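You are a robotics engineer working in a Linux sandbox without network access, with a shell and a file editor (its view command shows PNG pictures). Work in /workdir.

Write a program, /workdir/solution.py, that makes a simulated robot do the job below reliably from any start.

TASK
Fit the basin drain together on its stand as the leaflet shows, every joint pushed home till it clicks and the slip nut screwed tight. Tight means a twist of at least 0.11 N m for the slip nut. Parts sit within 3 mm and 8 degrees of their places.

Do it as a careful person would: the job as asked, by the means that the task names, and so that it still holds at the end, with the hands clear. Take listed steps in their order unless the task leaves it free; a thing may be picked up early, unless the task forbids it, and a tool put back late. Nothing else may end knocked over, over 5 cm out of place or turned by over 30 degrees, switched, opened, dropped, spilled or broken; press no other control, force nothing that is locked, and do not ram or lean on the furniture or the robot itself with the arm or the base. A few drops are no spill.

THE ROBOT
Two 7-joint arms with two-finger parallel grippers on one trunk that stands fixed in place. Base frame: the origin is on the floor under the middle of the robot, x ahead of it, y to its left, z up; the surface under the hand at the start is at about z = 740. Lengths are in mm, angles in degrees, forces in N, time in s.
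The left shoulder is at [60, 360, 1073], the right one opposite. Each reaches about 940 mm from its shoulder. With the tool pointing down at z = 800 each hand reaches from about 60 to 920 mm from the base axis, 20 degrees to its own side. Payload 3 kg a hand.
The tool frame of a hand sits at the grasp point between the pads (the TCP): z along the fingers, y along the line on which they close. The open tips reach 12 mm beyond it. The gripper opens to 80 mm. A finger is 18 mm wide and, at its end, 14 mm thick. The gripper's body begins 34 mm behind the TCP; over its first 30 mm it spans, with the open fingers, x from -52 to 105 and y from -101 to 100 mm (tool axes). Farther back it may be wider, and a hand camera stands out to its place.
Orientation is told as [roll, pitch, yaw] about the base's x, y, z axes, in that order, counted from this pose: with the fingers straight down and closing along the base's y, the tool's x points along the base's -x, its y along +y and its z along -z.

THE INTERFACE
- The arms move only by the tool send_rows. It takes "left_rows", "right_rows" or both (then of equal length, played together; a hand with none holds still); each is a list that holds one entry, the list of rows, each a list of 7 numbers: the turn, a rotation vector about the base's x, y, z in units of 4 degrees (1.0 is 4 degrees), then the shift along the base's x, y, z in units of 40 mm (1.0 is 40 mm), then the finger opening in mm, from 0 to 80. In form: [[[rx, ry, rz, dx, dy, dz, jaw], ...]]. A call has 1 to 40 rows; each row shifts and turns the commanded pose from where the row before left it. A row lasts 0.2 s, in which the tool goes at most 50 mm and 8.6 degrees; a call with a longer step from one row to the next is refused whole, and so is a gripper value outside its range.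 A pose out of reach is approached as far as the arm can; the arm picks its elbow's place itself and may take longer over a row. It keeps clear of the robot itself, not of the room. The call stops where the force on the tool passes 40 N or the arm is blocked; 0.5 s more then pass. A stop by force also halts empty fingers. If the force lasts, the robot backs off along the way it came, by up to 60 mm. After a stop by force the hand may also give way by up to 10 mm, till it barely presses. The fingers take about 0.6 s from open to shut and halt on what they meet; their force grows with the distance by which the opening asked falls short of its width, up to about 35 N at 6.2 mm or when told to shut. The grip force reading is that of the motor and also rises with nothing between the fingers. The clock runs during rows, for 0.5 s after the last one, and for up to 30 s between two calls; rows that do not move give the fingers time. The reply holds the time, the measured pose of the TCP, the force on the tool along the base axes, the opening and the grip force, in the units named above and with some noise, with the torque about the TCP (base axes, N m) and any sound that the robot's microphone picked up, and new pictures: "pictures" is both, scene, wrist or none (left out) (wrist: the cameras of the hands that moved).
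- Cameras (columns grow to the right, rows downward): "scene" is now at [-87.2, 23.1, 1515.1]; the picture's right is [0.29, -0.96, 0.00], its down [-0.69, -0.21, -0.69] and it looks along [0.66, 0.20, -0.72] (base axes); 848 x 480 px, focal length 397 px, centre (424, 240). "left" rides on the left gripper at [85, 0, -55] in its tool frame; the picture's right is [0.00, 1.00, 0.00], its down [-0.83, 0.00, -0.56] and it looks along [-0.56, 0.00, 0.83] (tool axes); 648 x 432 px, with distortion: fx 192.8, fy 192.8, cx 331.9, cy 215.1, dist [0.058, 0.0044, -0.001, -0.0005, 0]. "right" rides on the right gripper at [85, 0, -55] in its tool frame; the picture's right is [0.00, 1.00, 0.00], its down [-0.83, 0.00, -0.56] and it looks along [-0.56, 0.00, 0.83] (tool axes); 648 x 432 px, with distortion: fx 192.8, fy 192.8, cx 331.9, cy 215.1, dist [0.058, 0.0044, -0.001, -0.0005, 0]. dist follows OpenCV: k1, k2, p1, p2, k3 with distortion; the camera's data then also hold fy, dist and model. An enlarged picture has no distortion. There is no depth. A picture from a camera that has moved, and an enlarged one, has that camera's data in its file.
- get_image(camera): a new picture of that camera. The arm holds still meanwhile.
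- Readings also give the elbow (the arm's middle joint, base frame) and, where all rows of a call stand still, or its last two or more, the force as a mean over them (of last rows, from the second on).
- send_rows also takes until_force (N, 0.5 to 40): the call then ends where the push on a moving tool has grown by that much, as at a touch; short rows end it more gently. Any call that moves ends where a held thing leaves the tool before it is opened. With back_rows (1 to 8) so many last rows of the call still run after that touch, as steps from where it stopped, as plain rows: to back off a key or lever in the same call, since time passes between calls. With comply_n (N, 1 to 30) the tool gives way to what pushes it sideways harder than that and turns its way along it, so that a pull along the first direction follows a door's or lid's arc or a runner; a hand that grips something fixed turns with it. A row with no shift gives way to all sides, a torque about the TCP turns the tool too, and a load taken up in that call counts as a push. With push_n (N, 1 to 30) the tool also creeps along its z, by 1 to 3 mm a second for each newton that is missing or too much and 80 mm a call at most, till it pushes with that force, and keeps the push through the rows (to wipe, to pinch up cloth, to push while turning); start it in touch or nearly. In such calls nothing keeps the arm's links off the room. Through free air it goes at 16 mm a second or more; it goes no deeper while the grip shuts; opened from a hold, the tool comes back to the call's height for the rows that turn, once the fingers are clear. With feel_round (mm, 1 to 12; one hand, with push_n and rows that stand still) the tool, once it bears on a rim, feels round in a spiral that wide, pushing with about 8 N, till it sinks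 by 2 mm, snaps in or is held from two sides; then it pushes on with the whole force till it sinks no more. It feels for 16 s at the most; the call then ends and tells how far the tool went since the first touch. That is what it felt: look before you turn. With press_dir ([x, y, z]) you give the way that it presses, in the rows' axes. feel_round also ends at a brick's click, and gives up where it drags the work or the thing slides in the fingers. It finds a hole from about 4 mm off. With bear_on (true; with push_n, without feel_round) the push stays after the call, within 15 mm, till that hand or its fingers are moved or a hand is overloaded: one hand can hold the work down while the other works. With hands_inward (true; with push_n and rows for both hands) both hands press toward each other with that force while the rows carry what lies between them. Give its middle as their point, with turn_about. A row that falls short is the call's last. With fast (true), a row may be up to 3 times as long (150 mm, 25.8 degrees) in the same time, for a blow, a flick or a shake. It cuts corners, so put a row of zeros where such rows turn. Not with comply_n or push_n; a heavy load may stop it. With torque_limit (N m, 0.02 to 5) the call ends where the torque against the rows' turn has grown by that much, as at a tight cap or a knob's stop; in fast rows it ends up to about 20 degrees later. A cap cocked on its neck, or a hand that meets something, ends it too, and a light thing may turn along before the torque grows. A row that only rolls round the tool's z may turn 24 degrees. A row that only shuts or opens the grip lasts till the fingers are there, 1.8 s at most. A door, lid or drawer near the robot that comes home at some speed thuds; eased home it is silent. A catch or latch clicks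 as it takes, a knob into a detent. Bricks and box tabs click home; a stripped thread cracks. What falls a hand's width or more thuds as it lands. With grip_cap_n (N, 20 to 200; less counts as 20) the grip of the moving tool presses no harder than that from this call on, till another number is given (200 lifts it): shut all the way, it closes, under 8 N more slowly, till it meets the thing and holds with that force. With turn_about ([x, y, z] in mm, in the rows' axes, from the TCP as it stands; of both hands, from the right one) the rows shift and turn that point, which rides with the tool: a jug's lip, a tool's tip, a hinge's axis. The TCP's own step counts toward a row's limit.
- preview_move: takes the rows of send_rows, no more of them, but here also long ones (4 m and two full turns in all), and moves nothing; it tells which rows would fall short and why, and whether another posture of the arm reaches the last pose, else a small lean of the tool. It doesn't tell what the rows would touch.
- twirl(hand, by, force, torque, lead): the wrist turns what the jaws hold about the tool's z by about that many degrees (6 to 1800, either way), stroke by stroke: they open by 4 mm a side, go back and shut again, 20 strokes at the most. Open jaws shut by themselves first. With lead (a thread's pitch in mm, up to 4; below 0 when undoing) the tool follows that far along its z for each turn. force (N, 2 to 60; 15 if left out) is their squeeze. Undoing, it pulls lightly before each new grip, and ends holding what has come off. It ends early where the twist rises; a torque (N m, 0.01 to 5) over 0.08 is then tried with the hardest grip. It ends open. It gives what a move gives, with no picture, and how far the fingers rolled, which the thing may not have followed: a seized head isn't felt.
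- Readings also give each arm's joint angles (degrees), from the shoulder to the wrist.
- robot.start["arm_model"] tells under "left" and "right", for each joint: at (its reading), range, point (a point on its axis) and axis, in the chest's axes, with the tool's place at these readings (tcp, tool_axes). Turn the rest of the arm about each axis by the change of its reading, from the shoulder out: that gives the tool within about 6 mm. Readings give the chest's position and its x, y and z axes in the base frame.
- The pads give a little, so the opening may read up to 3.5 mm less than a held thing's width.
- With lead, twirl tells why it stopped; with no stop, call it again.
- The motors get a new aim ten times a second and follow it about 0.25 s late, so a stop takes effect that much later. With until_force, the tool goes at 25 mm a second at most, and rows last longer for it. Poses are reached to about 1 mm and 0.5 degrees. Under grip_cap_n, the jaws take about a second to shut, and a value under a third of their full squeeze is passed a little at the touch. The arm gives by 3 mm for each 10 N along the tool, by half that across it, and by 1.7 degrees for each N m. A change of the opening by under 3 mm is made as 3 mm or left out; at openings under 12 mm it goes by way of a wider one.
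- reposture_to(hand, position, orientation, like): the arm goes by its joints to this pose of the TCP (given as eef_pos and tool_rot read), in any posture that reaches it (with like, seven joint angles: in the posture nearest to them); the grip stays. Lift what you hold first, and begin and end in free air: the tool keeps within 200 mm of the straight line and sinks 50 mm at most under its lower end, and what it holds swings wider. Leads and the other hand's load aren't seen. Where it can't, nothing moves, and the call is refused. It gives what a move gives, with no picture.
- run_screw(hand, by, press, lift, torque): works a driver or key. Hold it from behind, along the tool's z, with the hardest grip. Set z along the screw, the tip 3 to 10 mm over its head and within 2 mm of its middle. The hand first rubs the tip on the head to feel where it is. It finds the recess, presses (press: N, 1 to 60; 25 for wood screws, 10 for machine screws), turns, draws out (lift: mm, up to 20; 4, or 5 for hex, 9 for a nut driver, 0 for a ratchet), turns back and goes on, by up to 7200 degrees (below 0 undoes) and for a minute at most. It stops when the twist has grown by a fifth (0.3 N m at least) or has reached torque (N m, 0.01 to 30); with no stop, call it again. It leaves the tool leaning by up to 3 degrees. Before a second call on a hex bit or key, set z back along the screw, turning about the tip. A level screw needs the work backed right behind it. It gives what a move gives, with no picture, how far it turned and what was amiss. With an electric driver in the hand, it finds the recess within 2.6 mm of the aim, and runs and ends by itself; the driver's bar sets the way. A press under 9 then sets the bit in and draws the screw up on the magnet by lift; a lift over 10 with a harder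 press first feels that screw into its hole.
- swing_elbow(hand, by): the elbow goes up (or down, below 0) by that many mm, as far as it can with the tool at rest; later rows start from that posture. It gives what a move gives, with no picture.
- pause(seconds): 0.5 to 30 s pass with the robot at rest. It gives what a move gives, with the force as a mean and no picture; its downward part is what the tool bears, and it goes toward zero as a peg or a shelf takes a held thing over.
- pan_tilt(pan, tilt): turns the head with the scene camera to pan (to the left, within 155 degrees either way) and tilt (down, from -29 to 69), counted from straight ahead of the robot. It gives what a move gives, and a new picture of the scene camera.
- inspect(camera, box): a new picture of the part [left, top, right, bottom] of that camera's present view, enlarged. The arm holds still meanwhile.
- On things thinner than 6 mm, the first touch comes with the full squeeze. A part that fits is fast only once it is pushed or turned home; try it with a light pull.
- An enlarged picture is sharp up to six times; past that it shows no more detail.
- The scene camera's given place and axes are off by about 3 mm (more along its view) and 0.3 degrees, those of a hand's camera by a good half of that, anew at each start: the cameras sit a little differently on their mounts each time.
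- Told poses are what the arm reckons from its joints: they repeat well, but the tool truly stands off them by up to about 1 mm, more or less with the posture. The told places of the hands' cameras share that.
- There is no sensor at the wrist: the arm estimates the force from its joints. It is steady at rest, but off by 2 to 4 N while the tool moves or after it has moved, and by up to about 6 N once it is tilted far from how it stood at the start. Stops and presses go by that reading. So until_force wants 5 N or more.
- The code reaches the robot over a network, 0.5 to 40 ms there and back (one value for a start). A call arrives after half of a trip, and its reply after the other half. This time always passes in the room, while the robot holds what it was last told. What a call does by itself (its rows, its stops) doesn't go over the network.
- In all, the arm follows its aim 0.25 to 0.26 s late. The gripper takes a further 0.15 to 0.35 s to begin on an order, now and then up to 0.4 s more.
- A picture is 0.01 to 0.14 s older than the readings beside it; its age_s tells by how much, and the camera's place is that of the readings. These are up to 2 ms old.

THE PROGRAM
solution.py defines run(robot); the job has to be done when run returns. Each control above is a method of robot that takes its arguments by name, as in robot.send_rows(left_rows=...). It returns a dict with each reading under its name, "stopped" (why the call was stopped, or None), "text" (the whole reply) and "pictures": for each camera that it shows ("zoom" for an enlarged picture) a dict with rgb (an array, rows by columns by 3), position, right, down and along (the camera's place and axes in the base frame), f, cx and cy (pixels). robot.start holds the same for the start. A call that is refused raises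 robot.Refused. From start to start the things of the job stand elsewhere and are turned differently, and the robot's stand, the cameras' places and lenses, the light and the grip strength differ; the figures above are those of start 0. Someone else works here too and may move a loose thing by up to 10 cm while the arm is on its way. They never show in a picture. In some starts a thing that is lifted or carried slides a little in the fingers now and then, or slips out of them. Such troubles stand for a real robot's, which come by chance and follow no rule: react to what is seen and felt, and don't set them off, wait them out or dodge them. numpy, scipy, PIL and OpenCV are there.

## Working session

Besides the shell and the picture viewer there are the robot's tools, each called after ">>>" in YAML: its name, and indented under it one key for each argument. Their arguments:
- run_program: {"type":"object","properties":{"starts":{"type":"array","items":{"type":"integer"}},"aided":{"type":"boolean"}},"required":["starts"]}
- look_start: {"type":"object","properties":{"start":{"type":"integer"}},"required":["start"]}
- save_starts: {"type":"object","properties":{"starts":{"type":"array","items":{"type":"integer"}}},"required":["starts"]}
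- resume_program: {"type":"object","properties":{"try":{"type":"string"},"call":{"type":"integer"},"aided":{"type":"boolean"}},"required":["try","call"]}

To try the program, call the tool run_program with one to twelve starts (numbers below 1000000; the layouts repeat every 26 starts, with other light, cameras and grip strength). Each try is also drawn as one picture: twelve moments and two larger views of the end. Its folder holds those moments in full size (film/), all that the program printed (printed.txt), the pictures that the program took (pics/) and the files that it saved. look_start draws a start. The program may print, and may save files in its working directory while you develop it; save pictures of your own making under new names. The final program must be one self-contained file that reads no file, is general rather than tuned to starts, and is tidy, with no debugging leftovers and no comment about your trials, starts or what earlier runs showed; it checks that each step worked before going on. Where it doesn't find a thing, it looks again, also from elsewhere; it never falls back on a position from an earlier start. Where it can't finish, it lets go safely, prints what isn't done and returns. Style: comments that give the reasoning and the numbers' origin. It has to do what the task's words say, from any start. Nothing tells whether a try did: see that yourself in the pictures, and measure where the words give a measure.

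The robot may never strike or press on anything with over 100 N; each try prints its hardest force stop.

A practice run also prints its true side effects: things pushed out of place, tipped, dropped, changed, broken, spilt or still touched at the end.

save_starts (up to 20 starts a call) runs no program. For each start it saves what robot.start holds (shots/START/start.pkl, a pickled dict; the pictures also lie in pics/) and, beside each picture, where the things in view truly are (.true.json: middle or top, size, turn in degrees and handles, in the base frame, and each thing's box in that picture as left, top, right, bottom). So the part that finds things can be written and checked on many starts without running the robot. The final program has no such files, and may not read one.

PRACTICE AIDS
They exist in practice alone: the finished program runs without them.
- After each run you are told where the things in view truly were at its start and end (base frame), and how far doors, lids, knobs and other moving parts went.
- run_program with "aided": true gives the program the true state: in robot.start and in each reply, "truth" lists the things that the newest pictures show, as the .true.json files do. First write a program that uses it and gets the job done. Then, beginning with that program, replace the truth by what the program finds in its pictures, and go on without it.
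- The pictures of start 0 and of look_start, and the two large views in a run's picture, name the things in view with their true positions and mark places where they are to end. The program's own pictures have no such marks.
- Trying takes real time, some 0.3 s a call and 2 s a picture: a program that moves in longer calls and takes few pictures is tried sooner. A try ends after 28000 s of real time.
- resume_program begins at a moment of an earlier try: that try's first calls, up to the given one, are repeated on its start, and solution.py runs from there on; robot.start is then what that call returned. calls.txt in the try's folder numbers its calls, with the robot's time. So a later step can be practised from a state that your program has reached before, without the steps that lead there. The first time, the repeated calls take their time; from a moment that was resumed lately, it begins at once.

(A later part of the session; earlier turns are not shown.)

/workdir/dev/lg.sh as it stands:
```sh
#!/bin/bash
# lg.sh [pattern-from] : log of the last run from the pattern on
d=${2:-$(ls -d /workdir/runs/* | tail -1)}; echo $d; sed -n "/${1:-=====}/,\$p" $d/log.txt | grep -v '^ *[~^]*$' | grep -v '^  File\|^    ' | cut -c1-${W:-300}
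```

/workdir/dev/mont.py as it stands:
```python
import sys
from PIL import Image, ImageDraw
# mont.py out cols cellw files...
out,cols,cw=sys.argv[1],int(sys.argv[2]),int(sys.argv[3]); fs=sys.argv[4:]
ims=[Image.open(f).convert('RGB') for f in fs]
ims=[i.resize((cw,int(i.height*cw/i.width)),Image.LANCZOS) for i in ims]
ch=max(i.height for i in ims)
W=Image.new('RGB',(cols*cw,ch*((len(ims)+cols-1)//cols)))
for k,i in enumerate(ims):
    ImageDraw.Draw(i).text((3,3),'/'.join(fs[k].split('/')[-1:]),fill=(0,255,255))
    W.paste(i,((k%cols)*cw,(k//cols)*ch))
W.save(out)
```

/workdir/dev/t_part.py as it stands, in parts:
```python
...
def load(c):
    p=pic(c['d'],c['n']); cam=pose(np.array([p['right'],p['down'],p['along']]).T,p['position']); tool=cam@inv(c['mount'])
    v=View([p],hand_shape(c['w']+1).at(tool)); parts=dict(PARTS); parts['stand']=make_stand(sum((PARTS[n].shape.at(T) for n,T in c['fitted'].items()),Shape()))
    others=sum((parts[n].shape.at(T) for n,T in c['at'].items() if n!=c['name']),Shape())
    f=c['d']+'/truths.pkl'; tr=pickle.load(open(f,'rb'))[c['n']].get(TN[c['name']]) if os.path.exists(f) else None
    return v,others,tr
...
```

```bash
cd /workdir/dev; W=250 ./lg.sh "===== adapter" ../runs/026_start49 | sed 's/ | stan.*//' | grep -v '^search\|^survey\|repo' | head -120
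```

```text
../runs/026_start49
===== adapter call 151 cpu 0
plan adapter ('left', 'hold', array([ 0.4, -0.7, 31.9]), 'z', array([-0.1,  0.2, -1. ]), 'q', array([ -4.,  30.,  -2., 110., -17.,  48., -54.]), None) 0.1s
  156 send l t272  [ 450.1  480.8 1169.8] [0.1 0.  0. ] F [ 0.1 -0.7 -0.3] w73.0  
  160 send l t276  [655.3 456.6 839.5] [  0.1  15.  -60.1] F [-0.2 -0.5  0.1] w73.0  
  161 send l t280 {'until_force': 14} [645.7 471.8 771.5] [ -0.4  14.9 -59.9] F [ 0.  -0.3 -0.1] w73.0  adap [645, 473, 763] y-90.0 t0
  162 send l t281  [645.7 471.8 771.5] [ -0.4  14.9 -59.9] F [ 0.  -0.4  0.1] w54.4  
  163 send l t283  [645.8 471.9 811.8] [ -0.4  14.9 -59.9] F [-1.1 -1.  -0.2] w54.4  
hold adapter v164 0.77 0.48 0.48 0.45 0.45 moved [-0.5 -0.4 -0.1] [-0.  -0.2  0. ] [645.6 472.  802.5] err[ 0.6 -0.  -0.5]
settle stand v169 e0.53 moved [ 1.1  2.  -1.2] [-0.   0.  -1.5] [761.6 175.5 762.3] err[ 0.6 -1.5 -0.7] yaw-82.9
settle trap v169 e0.71 moved [0.1 0.1 0. ] [-0.4  3.4  0.6] [771.3  80.7 838.3] err[-0.7  0.7 -0.7] yaw-82.3
  170 send l t293  [779.   36.1 920.2] [   0.    14.8 -141.2] F [ 0.  -1.8 -0.5] w54.4  
hold adapter v171 0.84 0.54 0.53 0.53 0.52 moved [ 1.  -0.  -0.2] [0.2 0.4 0. ] [779.7  36.7 911.3] err[ 0.7 -0.3 -0.7]
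  172 send l t294  [777.8  36.1 900.9] [  -0.1   14.8 -141.2] F [-0.5 -1.9 -0.4] w54.4  
  173 send l t295  [778.2  36.  901.4] [   0.    14.8 -141.2] F [-0.1 -1.9 -0.6] w54.4  
  174 send l t302 {'until_force': 6} [778.7  35.8 882.9] [  -0.4   14.3 -141.3] F [-0.6 -1.3  2.9] w54.4 ['stopped in row 31 (left hand): FORCE'] adap [779, 36, 874] y-172.0 t1
dip adapter True off [ 0.4  0.2 -0. ] short 3.5
  175 send l t304 {'push_n': 18} [778.4  35.8 881.4] [  -0.2   14.6 -141.3] F [ 0.5 -1.1 18.1] w54.2  adap [779, 36, 873] y-172.0 t1
  176 send l t306 {'push_n': 30} [778.3  35.9 880.3] [   0.    14.9 -141.1] F [ 1.8 -1.4 29.9] w54.4  adap [779, 37, 872] y-172.0 t3
  177 send l t308 {'push_n': 30} [778.2  36.  880.2] [   0.    14.9 -141.1] F [ 1.5 -0.1 29.7] w54.4  adap [779, 37, 872] y-172.0 t3
  178 send l t310 {'push_n': 1} [778.9  36.  882.1] [  -0.3   14.4 -141.3] F [-0.1 -1.8 -0.1] w54.4  adap [779, 37, 874] y-172.0 t4
TROUBLE 178 the adapter did not go home
  179 send l t312  [777.8  35.6 920.2] [  -0.3   14.4 -141.2] F [-1.1 -1.8 -1.3] w54.4  
settle stand v187 e0.53 moved [ 1.   0.4 -0.9] [-0.   0.  -0.2] [762.2 175.8 762.6] err[ 1.2 -1.2 -0.4] yaw-83.1
settle trap v187 e0.72 moved [-0.2  0.2 -0.3] [-0.6  3.4  0.8] [771.5  80.8 838.5] err[-0.5  0.8 -0.5] yaw-82.3
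  188 send l t324  [778.8  36.8 919.9] [  -0.2   14.5 -142.6] F [-1.  -2.1  0.2] w54.4  
hold adapter v189 0.85 0.57 0.58 0.58 0.53 moved [-1.2 -0.5 -0.5] [ 0.9 -2.9  0.2] [779.2  37.4 911.1] err[ 0.2  0.4 -0.9]
  190 send l t325  [778.   35.3 919.4] [   0.8   17.4 -142.3] F [-1.1 -1.1 -0.8] w54.4  
hold adapter v191 0.85 0.55 0.56 0.55 0.56 moved [ 0.1 -0.   0.2] [0.1 0.1 0. ] [779.   36.1 910.5] err[-0.   0.1 -0.5]
  192 send l t327  [777.8  35.3 902.4] [   0.8   17.3 -142.3] F [-0.5 -0.8 -0.2] w54.4  
  193 send l t328  [778.2  35.4 901.4] [   1.3   17.6 -142.2] F [-1.2 -1.7 -0.9] w54.4  
  194 send l t329  [778.2  36.6 901.4] [   1.6   17.4 -142.1] F [-0.9 -0.9 -0.3] w54.4  
  195 send l t335 {'until_force': 6} [778.2  35.8 882.5] [   1.1   17.3 -142.3] F [-0.4 -1.2  1.5] w54.4 ['stopped in row 29 (left hand): FORCE'] adap [779, 37, 875] y-173.0 t0
dip adapter True off [ 0.1  0.1 -0. ] short 2.8
  196 send l t337 {'push_n': 18} [777.7  36.3 881.2] [   1.3   17.6 -142.2] F [ 1.7 -1.3 17.9] w54.4  adap [778, 37, 873] y-173.0 t1
  197 send l t339 {'push_n': 30} [777.7  36.3 880.8] [   1.2   17.9 -142.1] F [ 1.9 -1.8 29. ] w54.4  adap [778, 37, 873] y-173.0 t1
  198 send l t341 {'push_n': 30} [777.6  36.2 880.8] [   1.2   18.  -142.2] F [ 4.3 -2.2 30. ] w54.4  adap [778, 37, 873] y-174.0 t1
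  199 send l t344 {'push_n': 1} [778.1  36.1 882.7] [   1.1   17.4 -142.3] F [ 0.1 -1.6  0.4] w54.4  adap [779, 37, 875] y-174.0 t2
TROUBLE 199 the adapter did not go home
  200 send l t345  [778.5  36.  919.8] [   1.1   17.4 -142.2] F [-1.2 -1.9 -1.3] w54.4  
settle stand v208 e0.61 moved [-3.4 -0.2 -2.1] [0.1 0.1 0.8] [760.4 175.8 761.1] err[-0.6 -1.2 -1.9] yaw-82.3
settle trap v208 e0.68 moved [-3.3 -1.1  1.3] [0.7 0.6 1.8] [771.8  81.  837.1] err[ 0.8  1.  -1.9] yaw-80.5
  209 send l t359  [779.6  37.5 916.3] [ 1.1 17.4 82.4] F [-0.4 -0.3 -0.4] w54.0  
hold adapter v210 0.79 0.55 0.54 0.48 0.42 moved [ 0.3 -0.3 -0.2] [-0.5 -1.2 -0.2] [779.9  35.5 907.7] err[ 0.9 -0.5 -0.3]
  211 send l t360  [779.9  38.3 898.9] [ 0.9 18.4 82.4] F [-0.2 -0.7 -0.4] w54.0  
  212 send l t361  [778.9  38.6 899. ] [ 0.8 18.9 82.4] F [ 0.1 -1.3  0. ] w54.0  
  213 send l t362  [779.6  38.5 899.7] [ 0.4 18.4 82.2] F [ 0.5 -1.5  0.4] w54.0  
  214 send l t368 {'until_force': 6} [779.3  37.6 882.9] [ 0.4 18.9 82.2] F [-0.6 -1.7  1.7] w54.0 ['stopped in row 27 (left hand): FORCE'] adap [779, 36, 874] y46.0 t0
dip adapter True off [ 0.  -0.7  0. ] short 5.8
  215 send l t370 {'push_n': 18} [779.1  38.3 881.3] [ 0.2 19.2 82.2] F [ 1.7 -3.5 17.1] w54.0  adap [779, 37, 873] y46.0 t1
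  216 send l t372 {'push_n': 30} [779.   38.  879.2] [-0.4 19.  82.2] F [ 2.2 -4.8 29.2] w54.2 ['heard: snap'] adap [779, 37, 872] y45.0 t2
  217 send l t374 {'push_n': 1} [779.2  38.  879.9] [-0.1 19.  82.2] F [ 0.2 -3.7  0.6] w54.2 ['heard: pop'] adap [779, 37, 873] y45.0 t3
LEAN 0
  218 send l t376 {'push_n': 26} [779.5  38.1 879.6] [ 0.1 19.  82.3] F [-6.8 -1.3 25.7] w54.2  adap [779, 37, 873] y45.0 t3
  219 send l t378 {'push_n': 1} [779.2  38.1 880.1] [ 0.1 19.  82.2] F [ 0.9 -4.4  0.2] w54.2  adap [779, 37, 873] y45.0 t3
LEAN 0.1
  220 send l t380 {'push_n': 26} [779.4  38.1 879.6] [ 0.1 19.1 82.3] F [-2.7 -2.4 25.3] w54.2  adap [779, 37, 873] y45.0 t3
  221 send l t383 {'push_n': 1} [779.3  38.  880.1] [ 0.1 18.9 82.2] F [-0.4 -1.6  0.4] w54.2  adap [779, 37, 873] y45.0 t3
LEAN 0.2
  222 send l t385 {'push_n': 26} [779.2  38.1 879.5] [-0.2 19.1 82.2] F [ 4.2 -5.1 24.5] w54.2  adap [779, 37, 873] y45.0 t3
  223 send l t387 {'push_n': 1} [779.1  38.  880. ] [-0.1 19.  82.2] F [ 3.  -3.6 -0.1] w54.2  adap [779, 37, 873] y45.0 t3
LEAN 0.3
  224 send l t389 {'push_n': 26} [779.1  38.1 879.5] [-0.4 19.2 82.2] F [ 9.1 -7.8 23.4] w54.2  adap [779, 37, 873] y45.0 t3
  225 send l t391 {'push_n': 1} [779.1  38.  880. ] [-0.1 19.  82.2] F [ 2.8 -3.9  0.1] w54.2  adap [779, 37, 873] y45.0 t3
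  226 send l t392  [779.2  38.  879.9] [-0.2 19.1 82.2] F [-0.2 -1.1  0.2] w70.2  
  227 send l t394  [780.9  54.5 927.1] [ 0.4 18.6 81.9] F [ 0.7 -0.9 -0.6] w70.2  
===== tailpiece call 227 cpu 5
plan tailpiece ('left', 'hold', array([ 0.7,  0.2, 42.9]), 'z', array([-0.2, -0.1, -1. ]), 'q', array([-16.,  36.,  -0.,  87.,  -0.,  72.,  -1.]), None) 0.3s
  232 send l t402  [ 450.2  479.9 1169.7] [-0.1 -0.2  0. ] F [ 0.9 -1.3  0.4] w52.2  
  236 send l t406  [684.2 538.7 905.7] [-0.1 14.7 15.1] F [-0.2 -1.1  0.4] w52.2  
  237 send l t409 {'until_force': 14} [666.7 534.2 837.1] [ 0.1 15.2 15.1] F [ 0.5 -1.2  0.5] w52.2  tail [666, 534, 795] y-83.0 t0
  238 send l t410  [666.7 534.3 837.1] [ 0.1 15.2 15.2] F [ 0.9 -1.   0.6] w31.6  
  239 send l t412  [666.8 534.3 877.7] [ 0.1 15.2 15.2] F [-1.  -0.4 -0.5] w31.6  
hold tailpiece v240 0.62 0.39 0.56 0.50 0.57 moved [-0.6  0.1  0.3] [-0.3 -0.1 -0.1] [666.7 534.1 834.8] err[ 0.7  0.1 -1.2]
settle stand v244 e0.51 moved [ 2.  -0.2  1.1] [ 0.   0.1 -0.2] [762.  175.6 764.6] err[ 1.  -1.4  1.6] yaw-82.5
settle adapter v244 e0.65 moved [-0.5 -0.2  0.2] [-0.5  2.4 -0. ] [780.9  36.3 872.8] err[ 0.9 -0.7 -0.2] yaw-82.5
  245 send l t421  [ 781.9   36.3 1014.7] [  0.1  15.3 157.7] F [-0.3  0.2 -0.9] w31.6  
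hold tailpiece v246 0.70 0.51 0.56 0.55 0.50 moved [ 2.3 -0.   0.3] [0.4 2.7 0.1] [784.4  35.5 972.1] err[ 2.4 -0.5 -0.9]
  247 send l t422  [ 781.2   35.7 1016.4] [ -0.2  12.3 157.6] F [-0.4 -0.1 -1.3] w31.6  
hold tailpiece v248 0.82 0.65 0.50 0.74 0.55 moved [-2.1 -0.1 -0.2] [-0.4 -2.2 -0.1] [779.8  36.8 973.5] err[-0.2 -0.2 -0.5]
  249 send l t423  [ 781.9   36.9 1015.7] [  0.2  15.  157.7] F [-0.4 -0.7 -0.7] w31.6  
hold tailpiece v250 0.69 0.58 0.55 0.57 0.47 moved [2.7 0.1 0.4] [0.4 2.8 0.1] [784.7  35.9 973.1] err[ 2.7 -1.1 -0.9]
TROUBLE 250 the tailpiece does not keep still in the fingers
settle stand v259 e0.51 moved [-0.5  0.4  1.1] [0.  0.1 0.1] [761.6 176.  764.5] err[ 0.6 -1.   1.5] yaw-82.4
settle adapter v259 e0.66 moved [-0.4 -0.2  0.4] [-0.5  2.1  0. ] [780.8  36.6 872.9] err[ 0.8 -0.4 -0.1] yaw-82.4
  260 send l t439  [ 781.    37.1 1015.7] [  0.2  11.9 157.7] F [-0.9 -0.2 -0.8] w31.6  
hold tailpiece v261 0.76 0.61 0.60 0.50 0.51 moved [-2.8  0.2 -0.4] [-0.4 -2.8 -0.1] [779.   37.9 972.8] err[ 0.  -0.1 -1.2]
  262 send l t440  [ 781.5   36.  1016.5] [ -0.5  15.  157.5] F [-0.6 -1.  -0.5] w31.6  
hold tailpiece v263 0.67 0.53 0.58 0.54 0.43 moved [ 2.8 -0.1  0.4] [ 0.   2.9 -0. ] [784.5  35.5 973.9] err[ 2.5 -1.5 -1.1]
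  264 send l t441  [ 780.9   36.9 1016. ] [ -0.2  12.3 157.6] F [-0.8 -0.7 -1.2] w31.6  
hold tailpiece v265 0.81 0.52 0.75 0.49 0.53 moved [-2.4  0.2 -0.4] [ 0.  -2.9  0. ] [779.6  37.7 973.2] err[-0.4 -0.3 -0.8]
TROUBLE 265 the tailpiece does not keep still in the fingers
settle stand v274 e0.46 moved [-4.8 -0.7  0.2] [0.1 0.  1.2] [758.9 175.6 763.5] err[-2.1 -1.4  0.5] yaw-81.3
settle adapter v274 e0.65 moved [-1.4 -1.   1.1] [-1.5  3.4 -0. ] [780.3  36.2 872.5] err[ 0.3 -0.8 -0.5] yaw-81.3
  275 send l t456  [ 781.    37.2 1015.3] [-0.3 14.9 82.6] F [ 0.9 -0.8 -0.7] w31.6  
hold tailpiece v276 0.72 0.51 0.56 0.51 0.69 moved [ 1.5 -0.6  0.7] [0.2 2.1 0.1] [781.6  35.  972.2] err[ 0.6 -2.  -0.8]
  277 send l t457  [ 782.    38.5 1016.2] [ 0.  12.6 82.7] F [ 0.3 -0.1 -0.9] w31.6  
hold tailpiece v278 0.86 0.51 0.28 0.54 0.53 moved [-1.1 -0.  -0.9] [-0.3 -2.2 -0.1] [782.8  39.4 973.7] err[ 0.8 -0.6 -0.3]
  279 send l t458  [ 780.9   37.2 1015.1] [-0.3 15.1 82.6] F [ 1.  -0.5 -0.1] w31.6  
hold tailpiece v280 0.72 0.48 0.55 0.71 0.49 moved [2.  0.2 0.3] [0.4 2.5 0.1] [781.2  34.2 972.8] err[ 0.2 -2.8 -0.2]
TROUBLE 280 the tailpiece does not keep still in the fingers
===== end call 280 cpu 11
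hold tailpiece v290 0.70 0.77 0.78 0.57 0.54 moved [-50.   -1.2 -12.3] [  0.3 -41.4  -0. ] [ 568.2 -152.3  844.6] err[-33.8  35.7   0.6]
  291 send l t475  [ 611.4 -199.1  870.6] [  1.   54.1 135.6] F [ 0.4  0.  -1.2] w31.6  
  292 send l t478 {'until_force': 5} [ 610.5 -198.5  855.3] [  1.   54.1 135.6] F [-0.1 -1.  -1.2] w31.6  stan [761, 177, 763] y-83.0 t0
  293 send l t479  [ 610.5 -198.5  855.5] [  0.4  53.8 135.1] F [-0.4 -1.3 -0.5] w47.6  
  294 send l t480  [ 581.5 -168.9  885.1] [  0.4  53.8 135.1] F [ 1.1 -1.  -0.9] w47.6  
cpu 12
```

```bash
cd /workdir/dev; W=250 ./lg.sh "===== trap" ../runs/023_start49 | sed 's/ | stan.*//' | grep -v '^search\|^survey\|repo' | sed -n 1,75p; python3 - <<'E'
import pickle
t=pickle.load(open('../runs/026_start49/truths.pkl','rb'))
for k in sorted(t)[::3]:
    print(k,[(n[:9],t[k][n]['centre'],t[k][n]['yaw'],t[k][n]['tilt']) for n in t[k] if n in('drain trap','long drain pipe','trap adapter')])
print(t[k]['drain trap'])
E
```

```text
../runs/023_start49
===== trap call 101 cpu 25
plan trap ('right', 'cost 3.8', 'hold', array([ 7.8, -8.8, -1.2]), 'z', array([0.1, 1. , 0.1]), 'q', array([ 27.,  64.,  -2.,  48.,  -9.,  65., -56.]), None) 1.1s
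  106 send r t171  [ 450.  -329.8 1149.8] [ 0.   0.  -0.1] F [ 0.8 -1.5 -0.5] w76.2  
  110 send r t179  [796.5 -43.7 843.4] [-7.4  7.7 84.7] F [-0.1 -2.  -0.8] w76.2  
  111 send r t182 {'until_force': 14} [805.3 -54.7 775.5] [-7.4  7.7 84.7] F [ 1.  -1.8  0.5] w76.2  trap [753, -117, 769] y176.0 t90
  112 send r t184  [805.2 -54.6 775.5] [-7.4  7.7 85.1] F [ 0.3 -1.7  0.5] w56.0  
  113 send r t185  [805.7 -54.  816.1] [-7.5  7.5 85.1] F [ 0.  -1.5 -2.1] w56.0  
settle trap v114 e0.86 moved [-1.7 -0.1  0.2] [0.3 0.3 0.6] [ 751.2 -114.6  807.2] err[-0.8  2.4 -1.8] yaw-93.6
  117 send l t192  [ 449.9  479.9 1170.3] [-0.1  0.2  0.1] F [-0.6 -0.8 -0.4] w77.0  
settle stand v120 e0.63 moved [ 1.4 -1.1 -1.2] [0.1 0.2 0.2] [767.  184.8 762.1] err[ 0.  -0.2 -0.9] yaw-82.4
  121 send l t198  [753.9 285.6 998.1] [ -0.1   0.2 -52.5] F [-0.3 -0.3  1.2] w77.0  
  122 send l t201 {'until_force': 14} [754.  285.4 930.3] [ -0.1   0.2 -52.6] F [-0.3 -0.7  0.7] w77.0  trap [384, -280, 1141] y91.0 t98
  123 send l t203  [754.3 285.7 930.3] [ -0.2   0.2 -52.5] F [-0.4 -0.5  0.5] w57.0  
  124 send l t206 {'until_force': 20} [732.8 219.9 928.7] [ -0.2   0.2 -52.2] F [0.3 2.2 0.2] w57.0  trap [384, -280, 1141] y91.0 t98
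settle stand v128 e0.70 moved [-1.9 -0.9  1. ] [-0.   0.   0.9] [745.3 118.4 764.5] err[-0.7 -1.6  1.5] yaw-81.4
  129 send r t216  [747.1  46.3 891.5] [-97.9  -1.2  90.6] F [ 2.4 -1.5 -1.4] w54.8  
settle trap v130 e0.48 moved [ 0.6 -0.  -0.6] [-1.6 -0.3  3.2] [770.3 -16.5 842.7] err[-3.7  1.5 -1.3] yaw-78.3
settle trap v130 e0.28 moved [-0.9 -2.5  0.3] [ 1.6 -0.  -2.8] [781.4   4.8 843.1] err[ 7.4 22.8 -0.9] yaw-54.6
settle trap v130 e0.31 moved [ 2.2  0.7 -0.7] [-0.3  1.9 -0.2] [771.6  -0.5 841.1] err[-2.4 17.5 -2.9] yaw-66.8
settle trap v130 e0.28 moved [ 2.1 -2.4 -0. ] [ 1.9 -0.1 -0.4] [757.2  -6.6 837.7] err[-16.8  11.4  -6.3] yaw-81.9
settle trap v130 e0.27 moved [-0.1 -2.2 -0.8] [ 0.5  0.6 -0.9] [737.1  -8.2 836.4] err[-36.9   9.8  -7.6] yaw-97.3
settle trap v130 e0.27 moved [0.3 2.1 0.5] [ 0.3  0.1 -1.3] [721.3  -0.1 835.8] err[-52.7  17.9  -8.2] yaw-112.6
settle trap v130 e0.26 moved [ 5.1 -0.9  2.5] [ 1.   2.2 -2.2] [796.1   6.5 845.6] err[22.1 24.5  1.6] yaw-53.9
settle trap v130 e0.33 moved [1.4 1.2 2. ] [0.3 2.  2. ] [783.3   1.7 844.3] err[ 9.3 19.7  0.3] yaw-64.6
settle trap v130 e0.33 moved [ 2.4  1.2 -0.3] [-1.1 -1.6 -4.3] [763.6  -6.2 842.8] err[-10.4  11.8  -1.2] yaw-85.9
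settle trap v130 e0.29 moved [ 2.8 -3.2 -0.6] [-1.5  1.4 -3.3] [746.3 -10.6 840.6] err[-27.7   7.4  -3.4] yaw-99.7
settle trap v130 e0.41 moved [-0.3 -4.2 -2.6] [-2.5  0.9 -3.2] [727.9  -8.  837.5] err[-46.1  10.   -6.5] yaw-114.5
settle trap v130 e0.25 moved [-5.5 -2.5 -0.4] [ 0.6 -0.5 -0.9] [799.    5.6 846.6] err[25.  23.6  2.6] yaw-52.7
settle trap v130 e0.32 moved [-4.6 -2.5  0.8] [1.2 0.  3.8] [790.9  -0.1 844.5] err[16.9 17.9  0.5] yaw-62.9
settle trap v130 e0.37 moved [-2.  -4.1  1.4] [ 0.5  0.  -0.6] [772.4  -9.5 843.6] err[-1.6  8.5 -0.4] yaw-82.2
settle trap v130 e0.29 moved [-3.6 -2.   0.9] [ 0.6 -0.6  1.4] [757.3  -8.1 840.5] err[-16.7   9.9  -3.5] yaw-95.0
settle trap v130 e0.45 moved [-3.2 -4.  -0.5] [ 0.5  1.  -1.7] [736.4  -5.6 837.7] err[-37.6  12.4  -6.3] yaw-113.1
settle trap v130 e0.29 moved [ 0.6 -2.2 -0.5] [1.3 0.4 2.5] [788.2  -0.9 842.2] err[14.2 17.1 -1.8] yaw-49.4
settle trap v130 e0.44 moved [ 0.4 -5.4  0.8] [ 0.7  0.2 -1.8] [769.5 -16.6 842.1] err[-4.5  1.4 -1.9] yaw-68.5
settle trap v130 e0.33 moved [ 1.  -4.2  0.2] [0.7 0.3 0.5] [756.8 -19.4 839. ] err[-17.2  -1.4  -5. ] yaw-81.1
settle trap v130 e0.31 moved [ 3.4 -3.9  1.2] [ 0.6  0.8 -4. ] [736.8 -19.3 838.2] err[-37.2  -1.3  -5.8] yaw-100.5
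settle trap v130 e0.36 moved [ 1.4 -0.8 -0.7] [-0.9 -0.   1.7] [726.1 -15.4 835.6] err[-47.9   2.6  -8.4] yaw-109.6
settle trap v130 e0.32 moved [1.  0.1 1.5] [ 2.9  0.1 -4.4] [791.6  -2.6 844. ] err[17.6 15.4  0. ] yaw-56.3
settle trap v130 e0.82 moved [ 4.9 -0.7  0.6] [-2.1  6.7 -4.9] [774.8 -15.2 843.9] err[ 0.8  2.8 -0.1] yaw-71.3
settle trap v130 e0.48 moved [ 0.6 -0.  -0.6] [-1.6 -0.3  3.2] [770.3 -16.5 842.7] err[-3.7  1.5 -1.3] yaw-78.3
settle trap v130 e0.39 moved [ 1.3 -4.3 -0.1] [-1.   0.7 -4.9] [743.5 -20.8 840.1] err[-30.5  -2.8  -3.9] yaw-101.3
settle trap v130 e0.38 moved [-1.6 -0.3 -0.1] [-0.5  1.1  0.6] [730.6 -14.  837.6] err[-43.4   4.   -6.4] yaw-110.8
settle trap v130 e0.26 moved [-4.1 -5.3 -0. ] [1.1 0.2 2.5] [803.4  -4.  845.8] err[29.4 14.   1.8] yaw-49.4
settle trap v130 e0.44 moved [-5.5 -0.4 -1. ] [-0.6 -0.4 -2.3] [783.2 -12.7 844.8] err[9.2 5.3 0.8] yaw-69.0
settle trap v130 e0.77 moved [-7.1  1.  -1.1] [-3.1  6.   8.9] [774.4 -15.2 843.9] err[ 0.4  2.8 -0.1] yaw-72.5
settle trap v130 e0.38 moved [-4.5 -3.1 -1.5] [ 0.9 -0.2  4.3] [759.6 -19.2 837.6] err[-14.4  -1.2  -6.4] yaw-92.1
settle trap v130 e0.27 moved [-2.7 -2.6 -0.7] [-0.7  0.4  0.5] [739.9 -16.4 838.4] err[-34.1   1.6  -5.6] yaw-110.8
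settle trap v130 e0.40 moved [1.7 1.3 1.8] [ 0.9  1.8 -2.1] [783.5 -11.3 843.6] err[ 9.5  6.7 -0.4] yaw-53.8
settle trap v130 e0.42 moved [1.6 2.2 0.7] [0.  1.4 0.5] [772.4 -18.3 841.9] err[-1.6 -0.3 -2.1] yaw-66.2
settle trap v130 e0.30 moved [ 4.2  3.2 -0.2] [-0.6 -0.2 -3. ] [756.3 -23.7 840.1] err[-17.7  -5.7  -3.9] yaw-84.5
settle trap v130 e0.39 moved [ 3.8 -0.2 -1.1] [ 1.2  1.2 -4.4] [736.4 -24.9 835. ] err[-37.6  -6.9  -9. ] yaw-100.9
settle trap v130 e0.55 moved [-0.8 -2.4 -0.6] [-0.7 -0.1 -0.6] [721.4 -25.9 835.3] err[-52.6  -7.9  -8.7] yaw-111.9
settle trap v130 e0.31 moved [1.7 4.1 0.2] [ 1.8  0.6 -4.9] [791.3 -10.  843.3] err[17.3  8.  -0.7] yaw-56.8
settle trap v130 e0.42 moved [3.  3.8 1.1] [-0.   3.3 -3.4] [777.6 -18.5 843. ] err[ 3.6 -0.5 -1. ] yaw-70.0
settle trap v130 e0.34 moved [ 2.3  2.4 -0.1] [ 0.1  0.2 -2.8] [764.1 -23.7 840.7] err[-9.9 -5.7 -3.3] yaw-84.4
settle trap v130 e0.35 moved [ 0.3 -0.1 -0.3] [ 1.3 -0.7  1.8] [752.1 -25.6 836.8] err[-21.9  -7.6  -7.2] yaw-94.6
settle trap v130 e0.46 moved [-0.7  1.8 -0.2] [0.9 0.2 1.4] [733.4 -21.  835.5] err[-40.6  -3.   -8.5] yaw-109.9
settle trap v130 e0.25 moved [-0.3 -1.1  0.3] [ 3.6 -0.  -0.5] [804.5 -10.2 843.5] err[30.5  7.8 -0.5] yaw-52.4
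settle trap v130 e0.28 moved [-3.5  0.1 -0.5] [-0.5  1.3  1.3] [788.2 -20.4 844.1] err[14.2 -2.4  0.1] yaw-65.4
settle trap v130 e0.27 moved [-4.8 -0.6 -0.4] [-1.3  0.2  3. ] [774.2 -26.9 843.6] err[ 0.2 -8.9 -0.4] yaw-78.6
settle trap v130 e0.33 moved [-2.7  1.8 -0.4] [0.1 0.6 1.9] [758.  -24.9 839.6] err[-16.   -6.9  -4.4] yaw-94.5
settle trap v130 e0.30 moved [ 1.6  0.  -0.8] [ 0.9  0.6 -0.3] [743.3 -21.8 836.4] err[-30.7  -3.8  -7.6] yaw-111.7
  131 send r t219  [743.1  47.3 888.6] [-103.9   -4.9   80.6] F [ 2.3 -2.1 -1.7] w54.8  
settle trap v132 e0.83 moved [-0.2 -0.2 -0.3] [-0.2  0.9  1.1] [765.1 -16.1 840. ] err[ 2.1  1.9 -0. ] yaw-80.7
  133 send r t220  [740.8  62.9 888.7] [-105.2   -5.4   80.2] F [ 2.7 -2.7 -1.8] w54.8  
  134 send r t220  [740.8  62.8 888.3] [-105.1   -5.5   79.7] F [ 2.7 -2.  -2.3] w54.8  
  135 send r t221  [740.8  62.9 889.1] [-104.7   -5.2   80.2] F [ 2.7 -2.1 -1.8] w54.8  
  136 send r t223 {'until_force': 6} [740.2  72.1 889. ] [-105.    -5.5   80.2] F [ 2.  -4.2 -1.5] w54.8 ['stopped in row 7 (right hand): FORCE'] trap [761, 7, 841] y46.0 t90
  137 send r t240 {'push_n': 8, 'feel_round': 5} [742.6  79.6 887.7] [-101.7   -2.6   77.8] F [ 3.  -6.5 -3.1] w54.8 ['the right tool went since the first touch: [2.2, 7.2, -1.4]'] trap [756, 12, 841] y-159.0 t89
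  138 send r t242 {'push_n': 18} [741.2  94.  887.4] [-101.4   -3.6   78.1] F [  4.2 -15.3  -2.1] w54.8  trap [758, 27, 839] y-168.0 t90
  139 send r t244 {'push_n': 30} [742.6 103.  887. ] [-101.6   -3.4   77.3] F [  3.4 -28.3  -2.6] w54.8 ['heard: snap'] trap [759, 36, 839] y-171.0 t90
  140 send r t246 {'push_n': 1} [739.9  92.9 887.4] [-101.4   -3.    78.1] F [ 4.9 -2.9 -4.5] w54.8  trap [757, 26, 839] y-171.0 t90
  141 send r t248  [739.8  93.  887.6] [-101.4   -3.1   78.2] F [ 3.4 -2.   0.7] w70.8  
  142 send r t249  [691.7 103.2 879.2] [-101.4   -3.1   78.2] F [ 3.  -2.2  1.1] w70.8  
154 [('long drai', [760.0, 185.0, 889.0], -172.0, 90), ('drain tra', [772.0, 80.0, 839.0], -173.0, 90), ('trap adap', [645.0, 473.0, 763.0], -90.0, 0)]
164 [('long drai', [760.0, 185.0, 889.0], -172.0, 90), ('drain tra', [772.0, 80.0, 839.0], -173.0, 90), ('trap adap', [645.0, 472.0, 803.0], -90.0, 0)]
182 [('long drai', [760.0, 185.0, 889.0], -172.0, 90), ('drain tra', [772.0, 80.0, 839.0], -173.0, 90), ('trap adap', [718.0, 537.0, 891.0], -32.0, 18)]
189 [('long drai', [760.0, 185.0, 889.0], -172.0, 90), ('drain tra', [772.0, 80.0, 839.0], -173.0, 90), ('trap adap', [779.0, 37.0, 912.0], -173.0, 3)]
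204 [('long drai', [760.0, 185.0, 889.0], -172.0, 90), ('drain tra', [771.0, 80.0, 839.0], -173.0, 90), ('trap adap', [718.0, 537.0, 892.0], -33.0, 19)]
230 [('long drai', [760.0, 185.0, 889.0], -172.0, 90), ('drain tra', [772.0, 80.0, 839.0], -173.0, 90), ('trap adap', [780.0, 37.0, 873.0], 45.0, 4)]
240 [('long drai', [760.0, 185.0, 889.0], -172.0, 90), ('drain tra', [772.0, 80.0, 839.0], -173.0, 90), ('trap adap', [780.0, 37.0, 873.0], 45.0, 4)]
248 [('long drai', [760.0, 185.0, 889.0], -172.0, 90), ('drain tra', [772.0, 80.0, 839.0], -173.0, 90), ('trap adap', [780.0, 37.0, 873.0], 45.0, 4)]
255 [('long drai', [760.0, 185.0, 889.0], -172.0, 90), ('drain tra', [772.0, 80.0, 839.0], -173.0, 90), ('trap adap', [780.0, 37.0, 873.0], 45.0, 4)]
263 [('long drai', [760.0, 185.0, 889.0], -172.0, 90), ('drain tra', [772.0, 80.0, 839.0], -173.0, 90), ('trap adap', [780.0, 37.0, 873.0], 45.0, 4)]
270 [('long drai', [760.0, 185.0, 889.0], -172.0, 90), ('drain tra', [772.0, 80.0, 839.0], -173.0, 90), ('trap adap', [780.0, 37.0, 873.0], 45.0, 4)]
278 [('long drai', [760.0, 185.0, 889.0], -172.0, 90), ('drain tra', [772.0, 80.0, 839.0], -173.0, 90), ('trap adap', [780.0, 37.0, 873.0], 45.0, 4)]
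285 [('long drai', [760.0, 185.0, 889.0], -172.0, 90), ('drain tra', [772.0, 80.0, 839.0], -173.0, 90), ('trap adap', [780.0, 37.0, 873.0], 45.0, 4)]
{'name': 'drain trap', 'centre': [772.0, 80.0, 839.0], 'size': [158.0, 57.0, 146.0], 'yaw': -173.0, 'tilt': 90, 'foot_top_z': [758.0, 919.0]}
```

```bash
cd /workdir/dev; python3 mont.py m.png 3 520 ../runs/026_start49/v240.jpg ../runs/026_start49/v246.jpg ../runs/026_start49/v248.jpg ../runs/026_start49/v169.jpg ../runs/026_start49/v171.jpg ../runs/026_start49/v244.jpg
```

```text
(no output)
```

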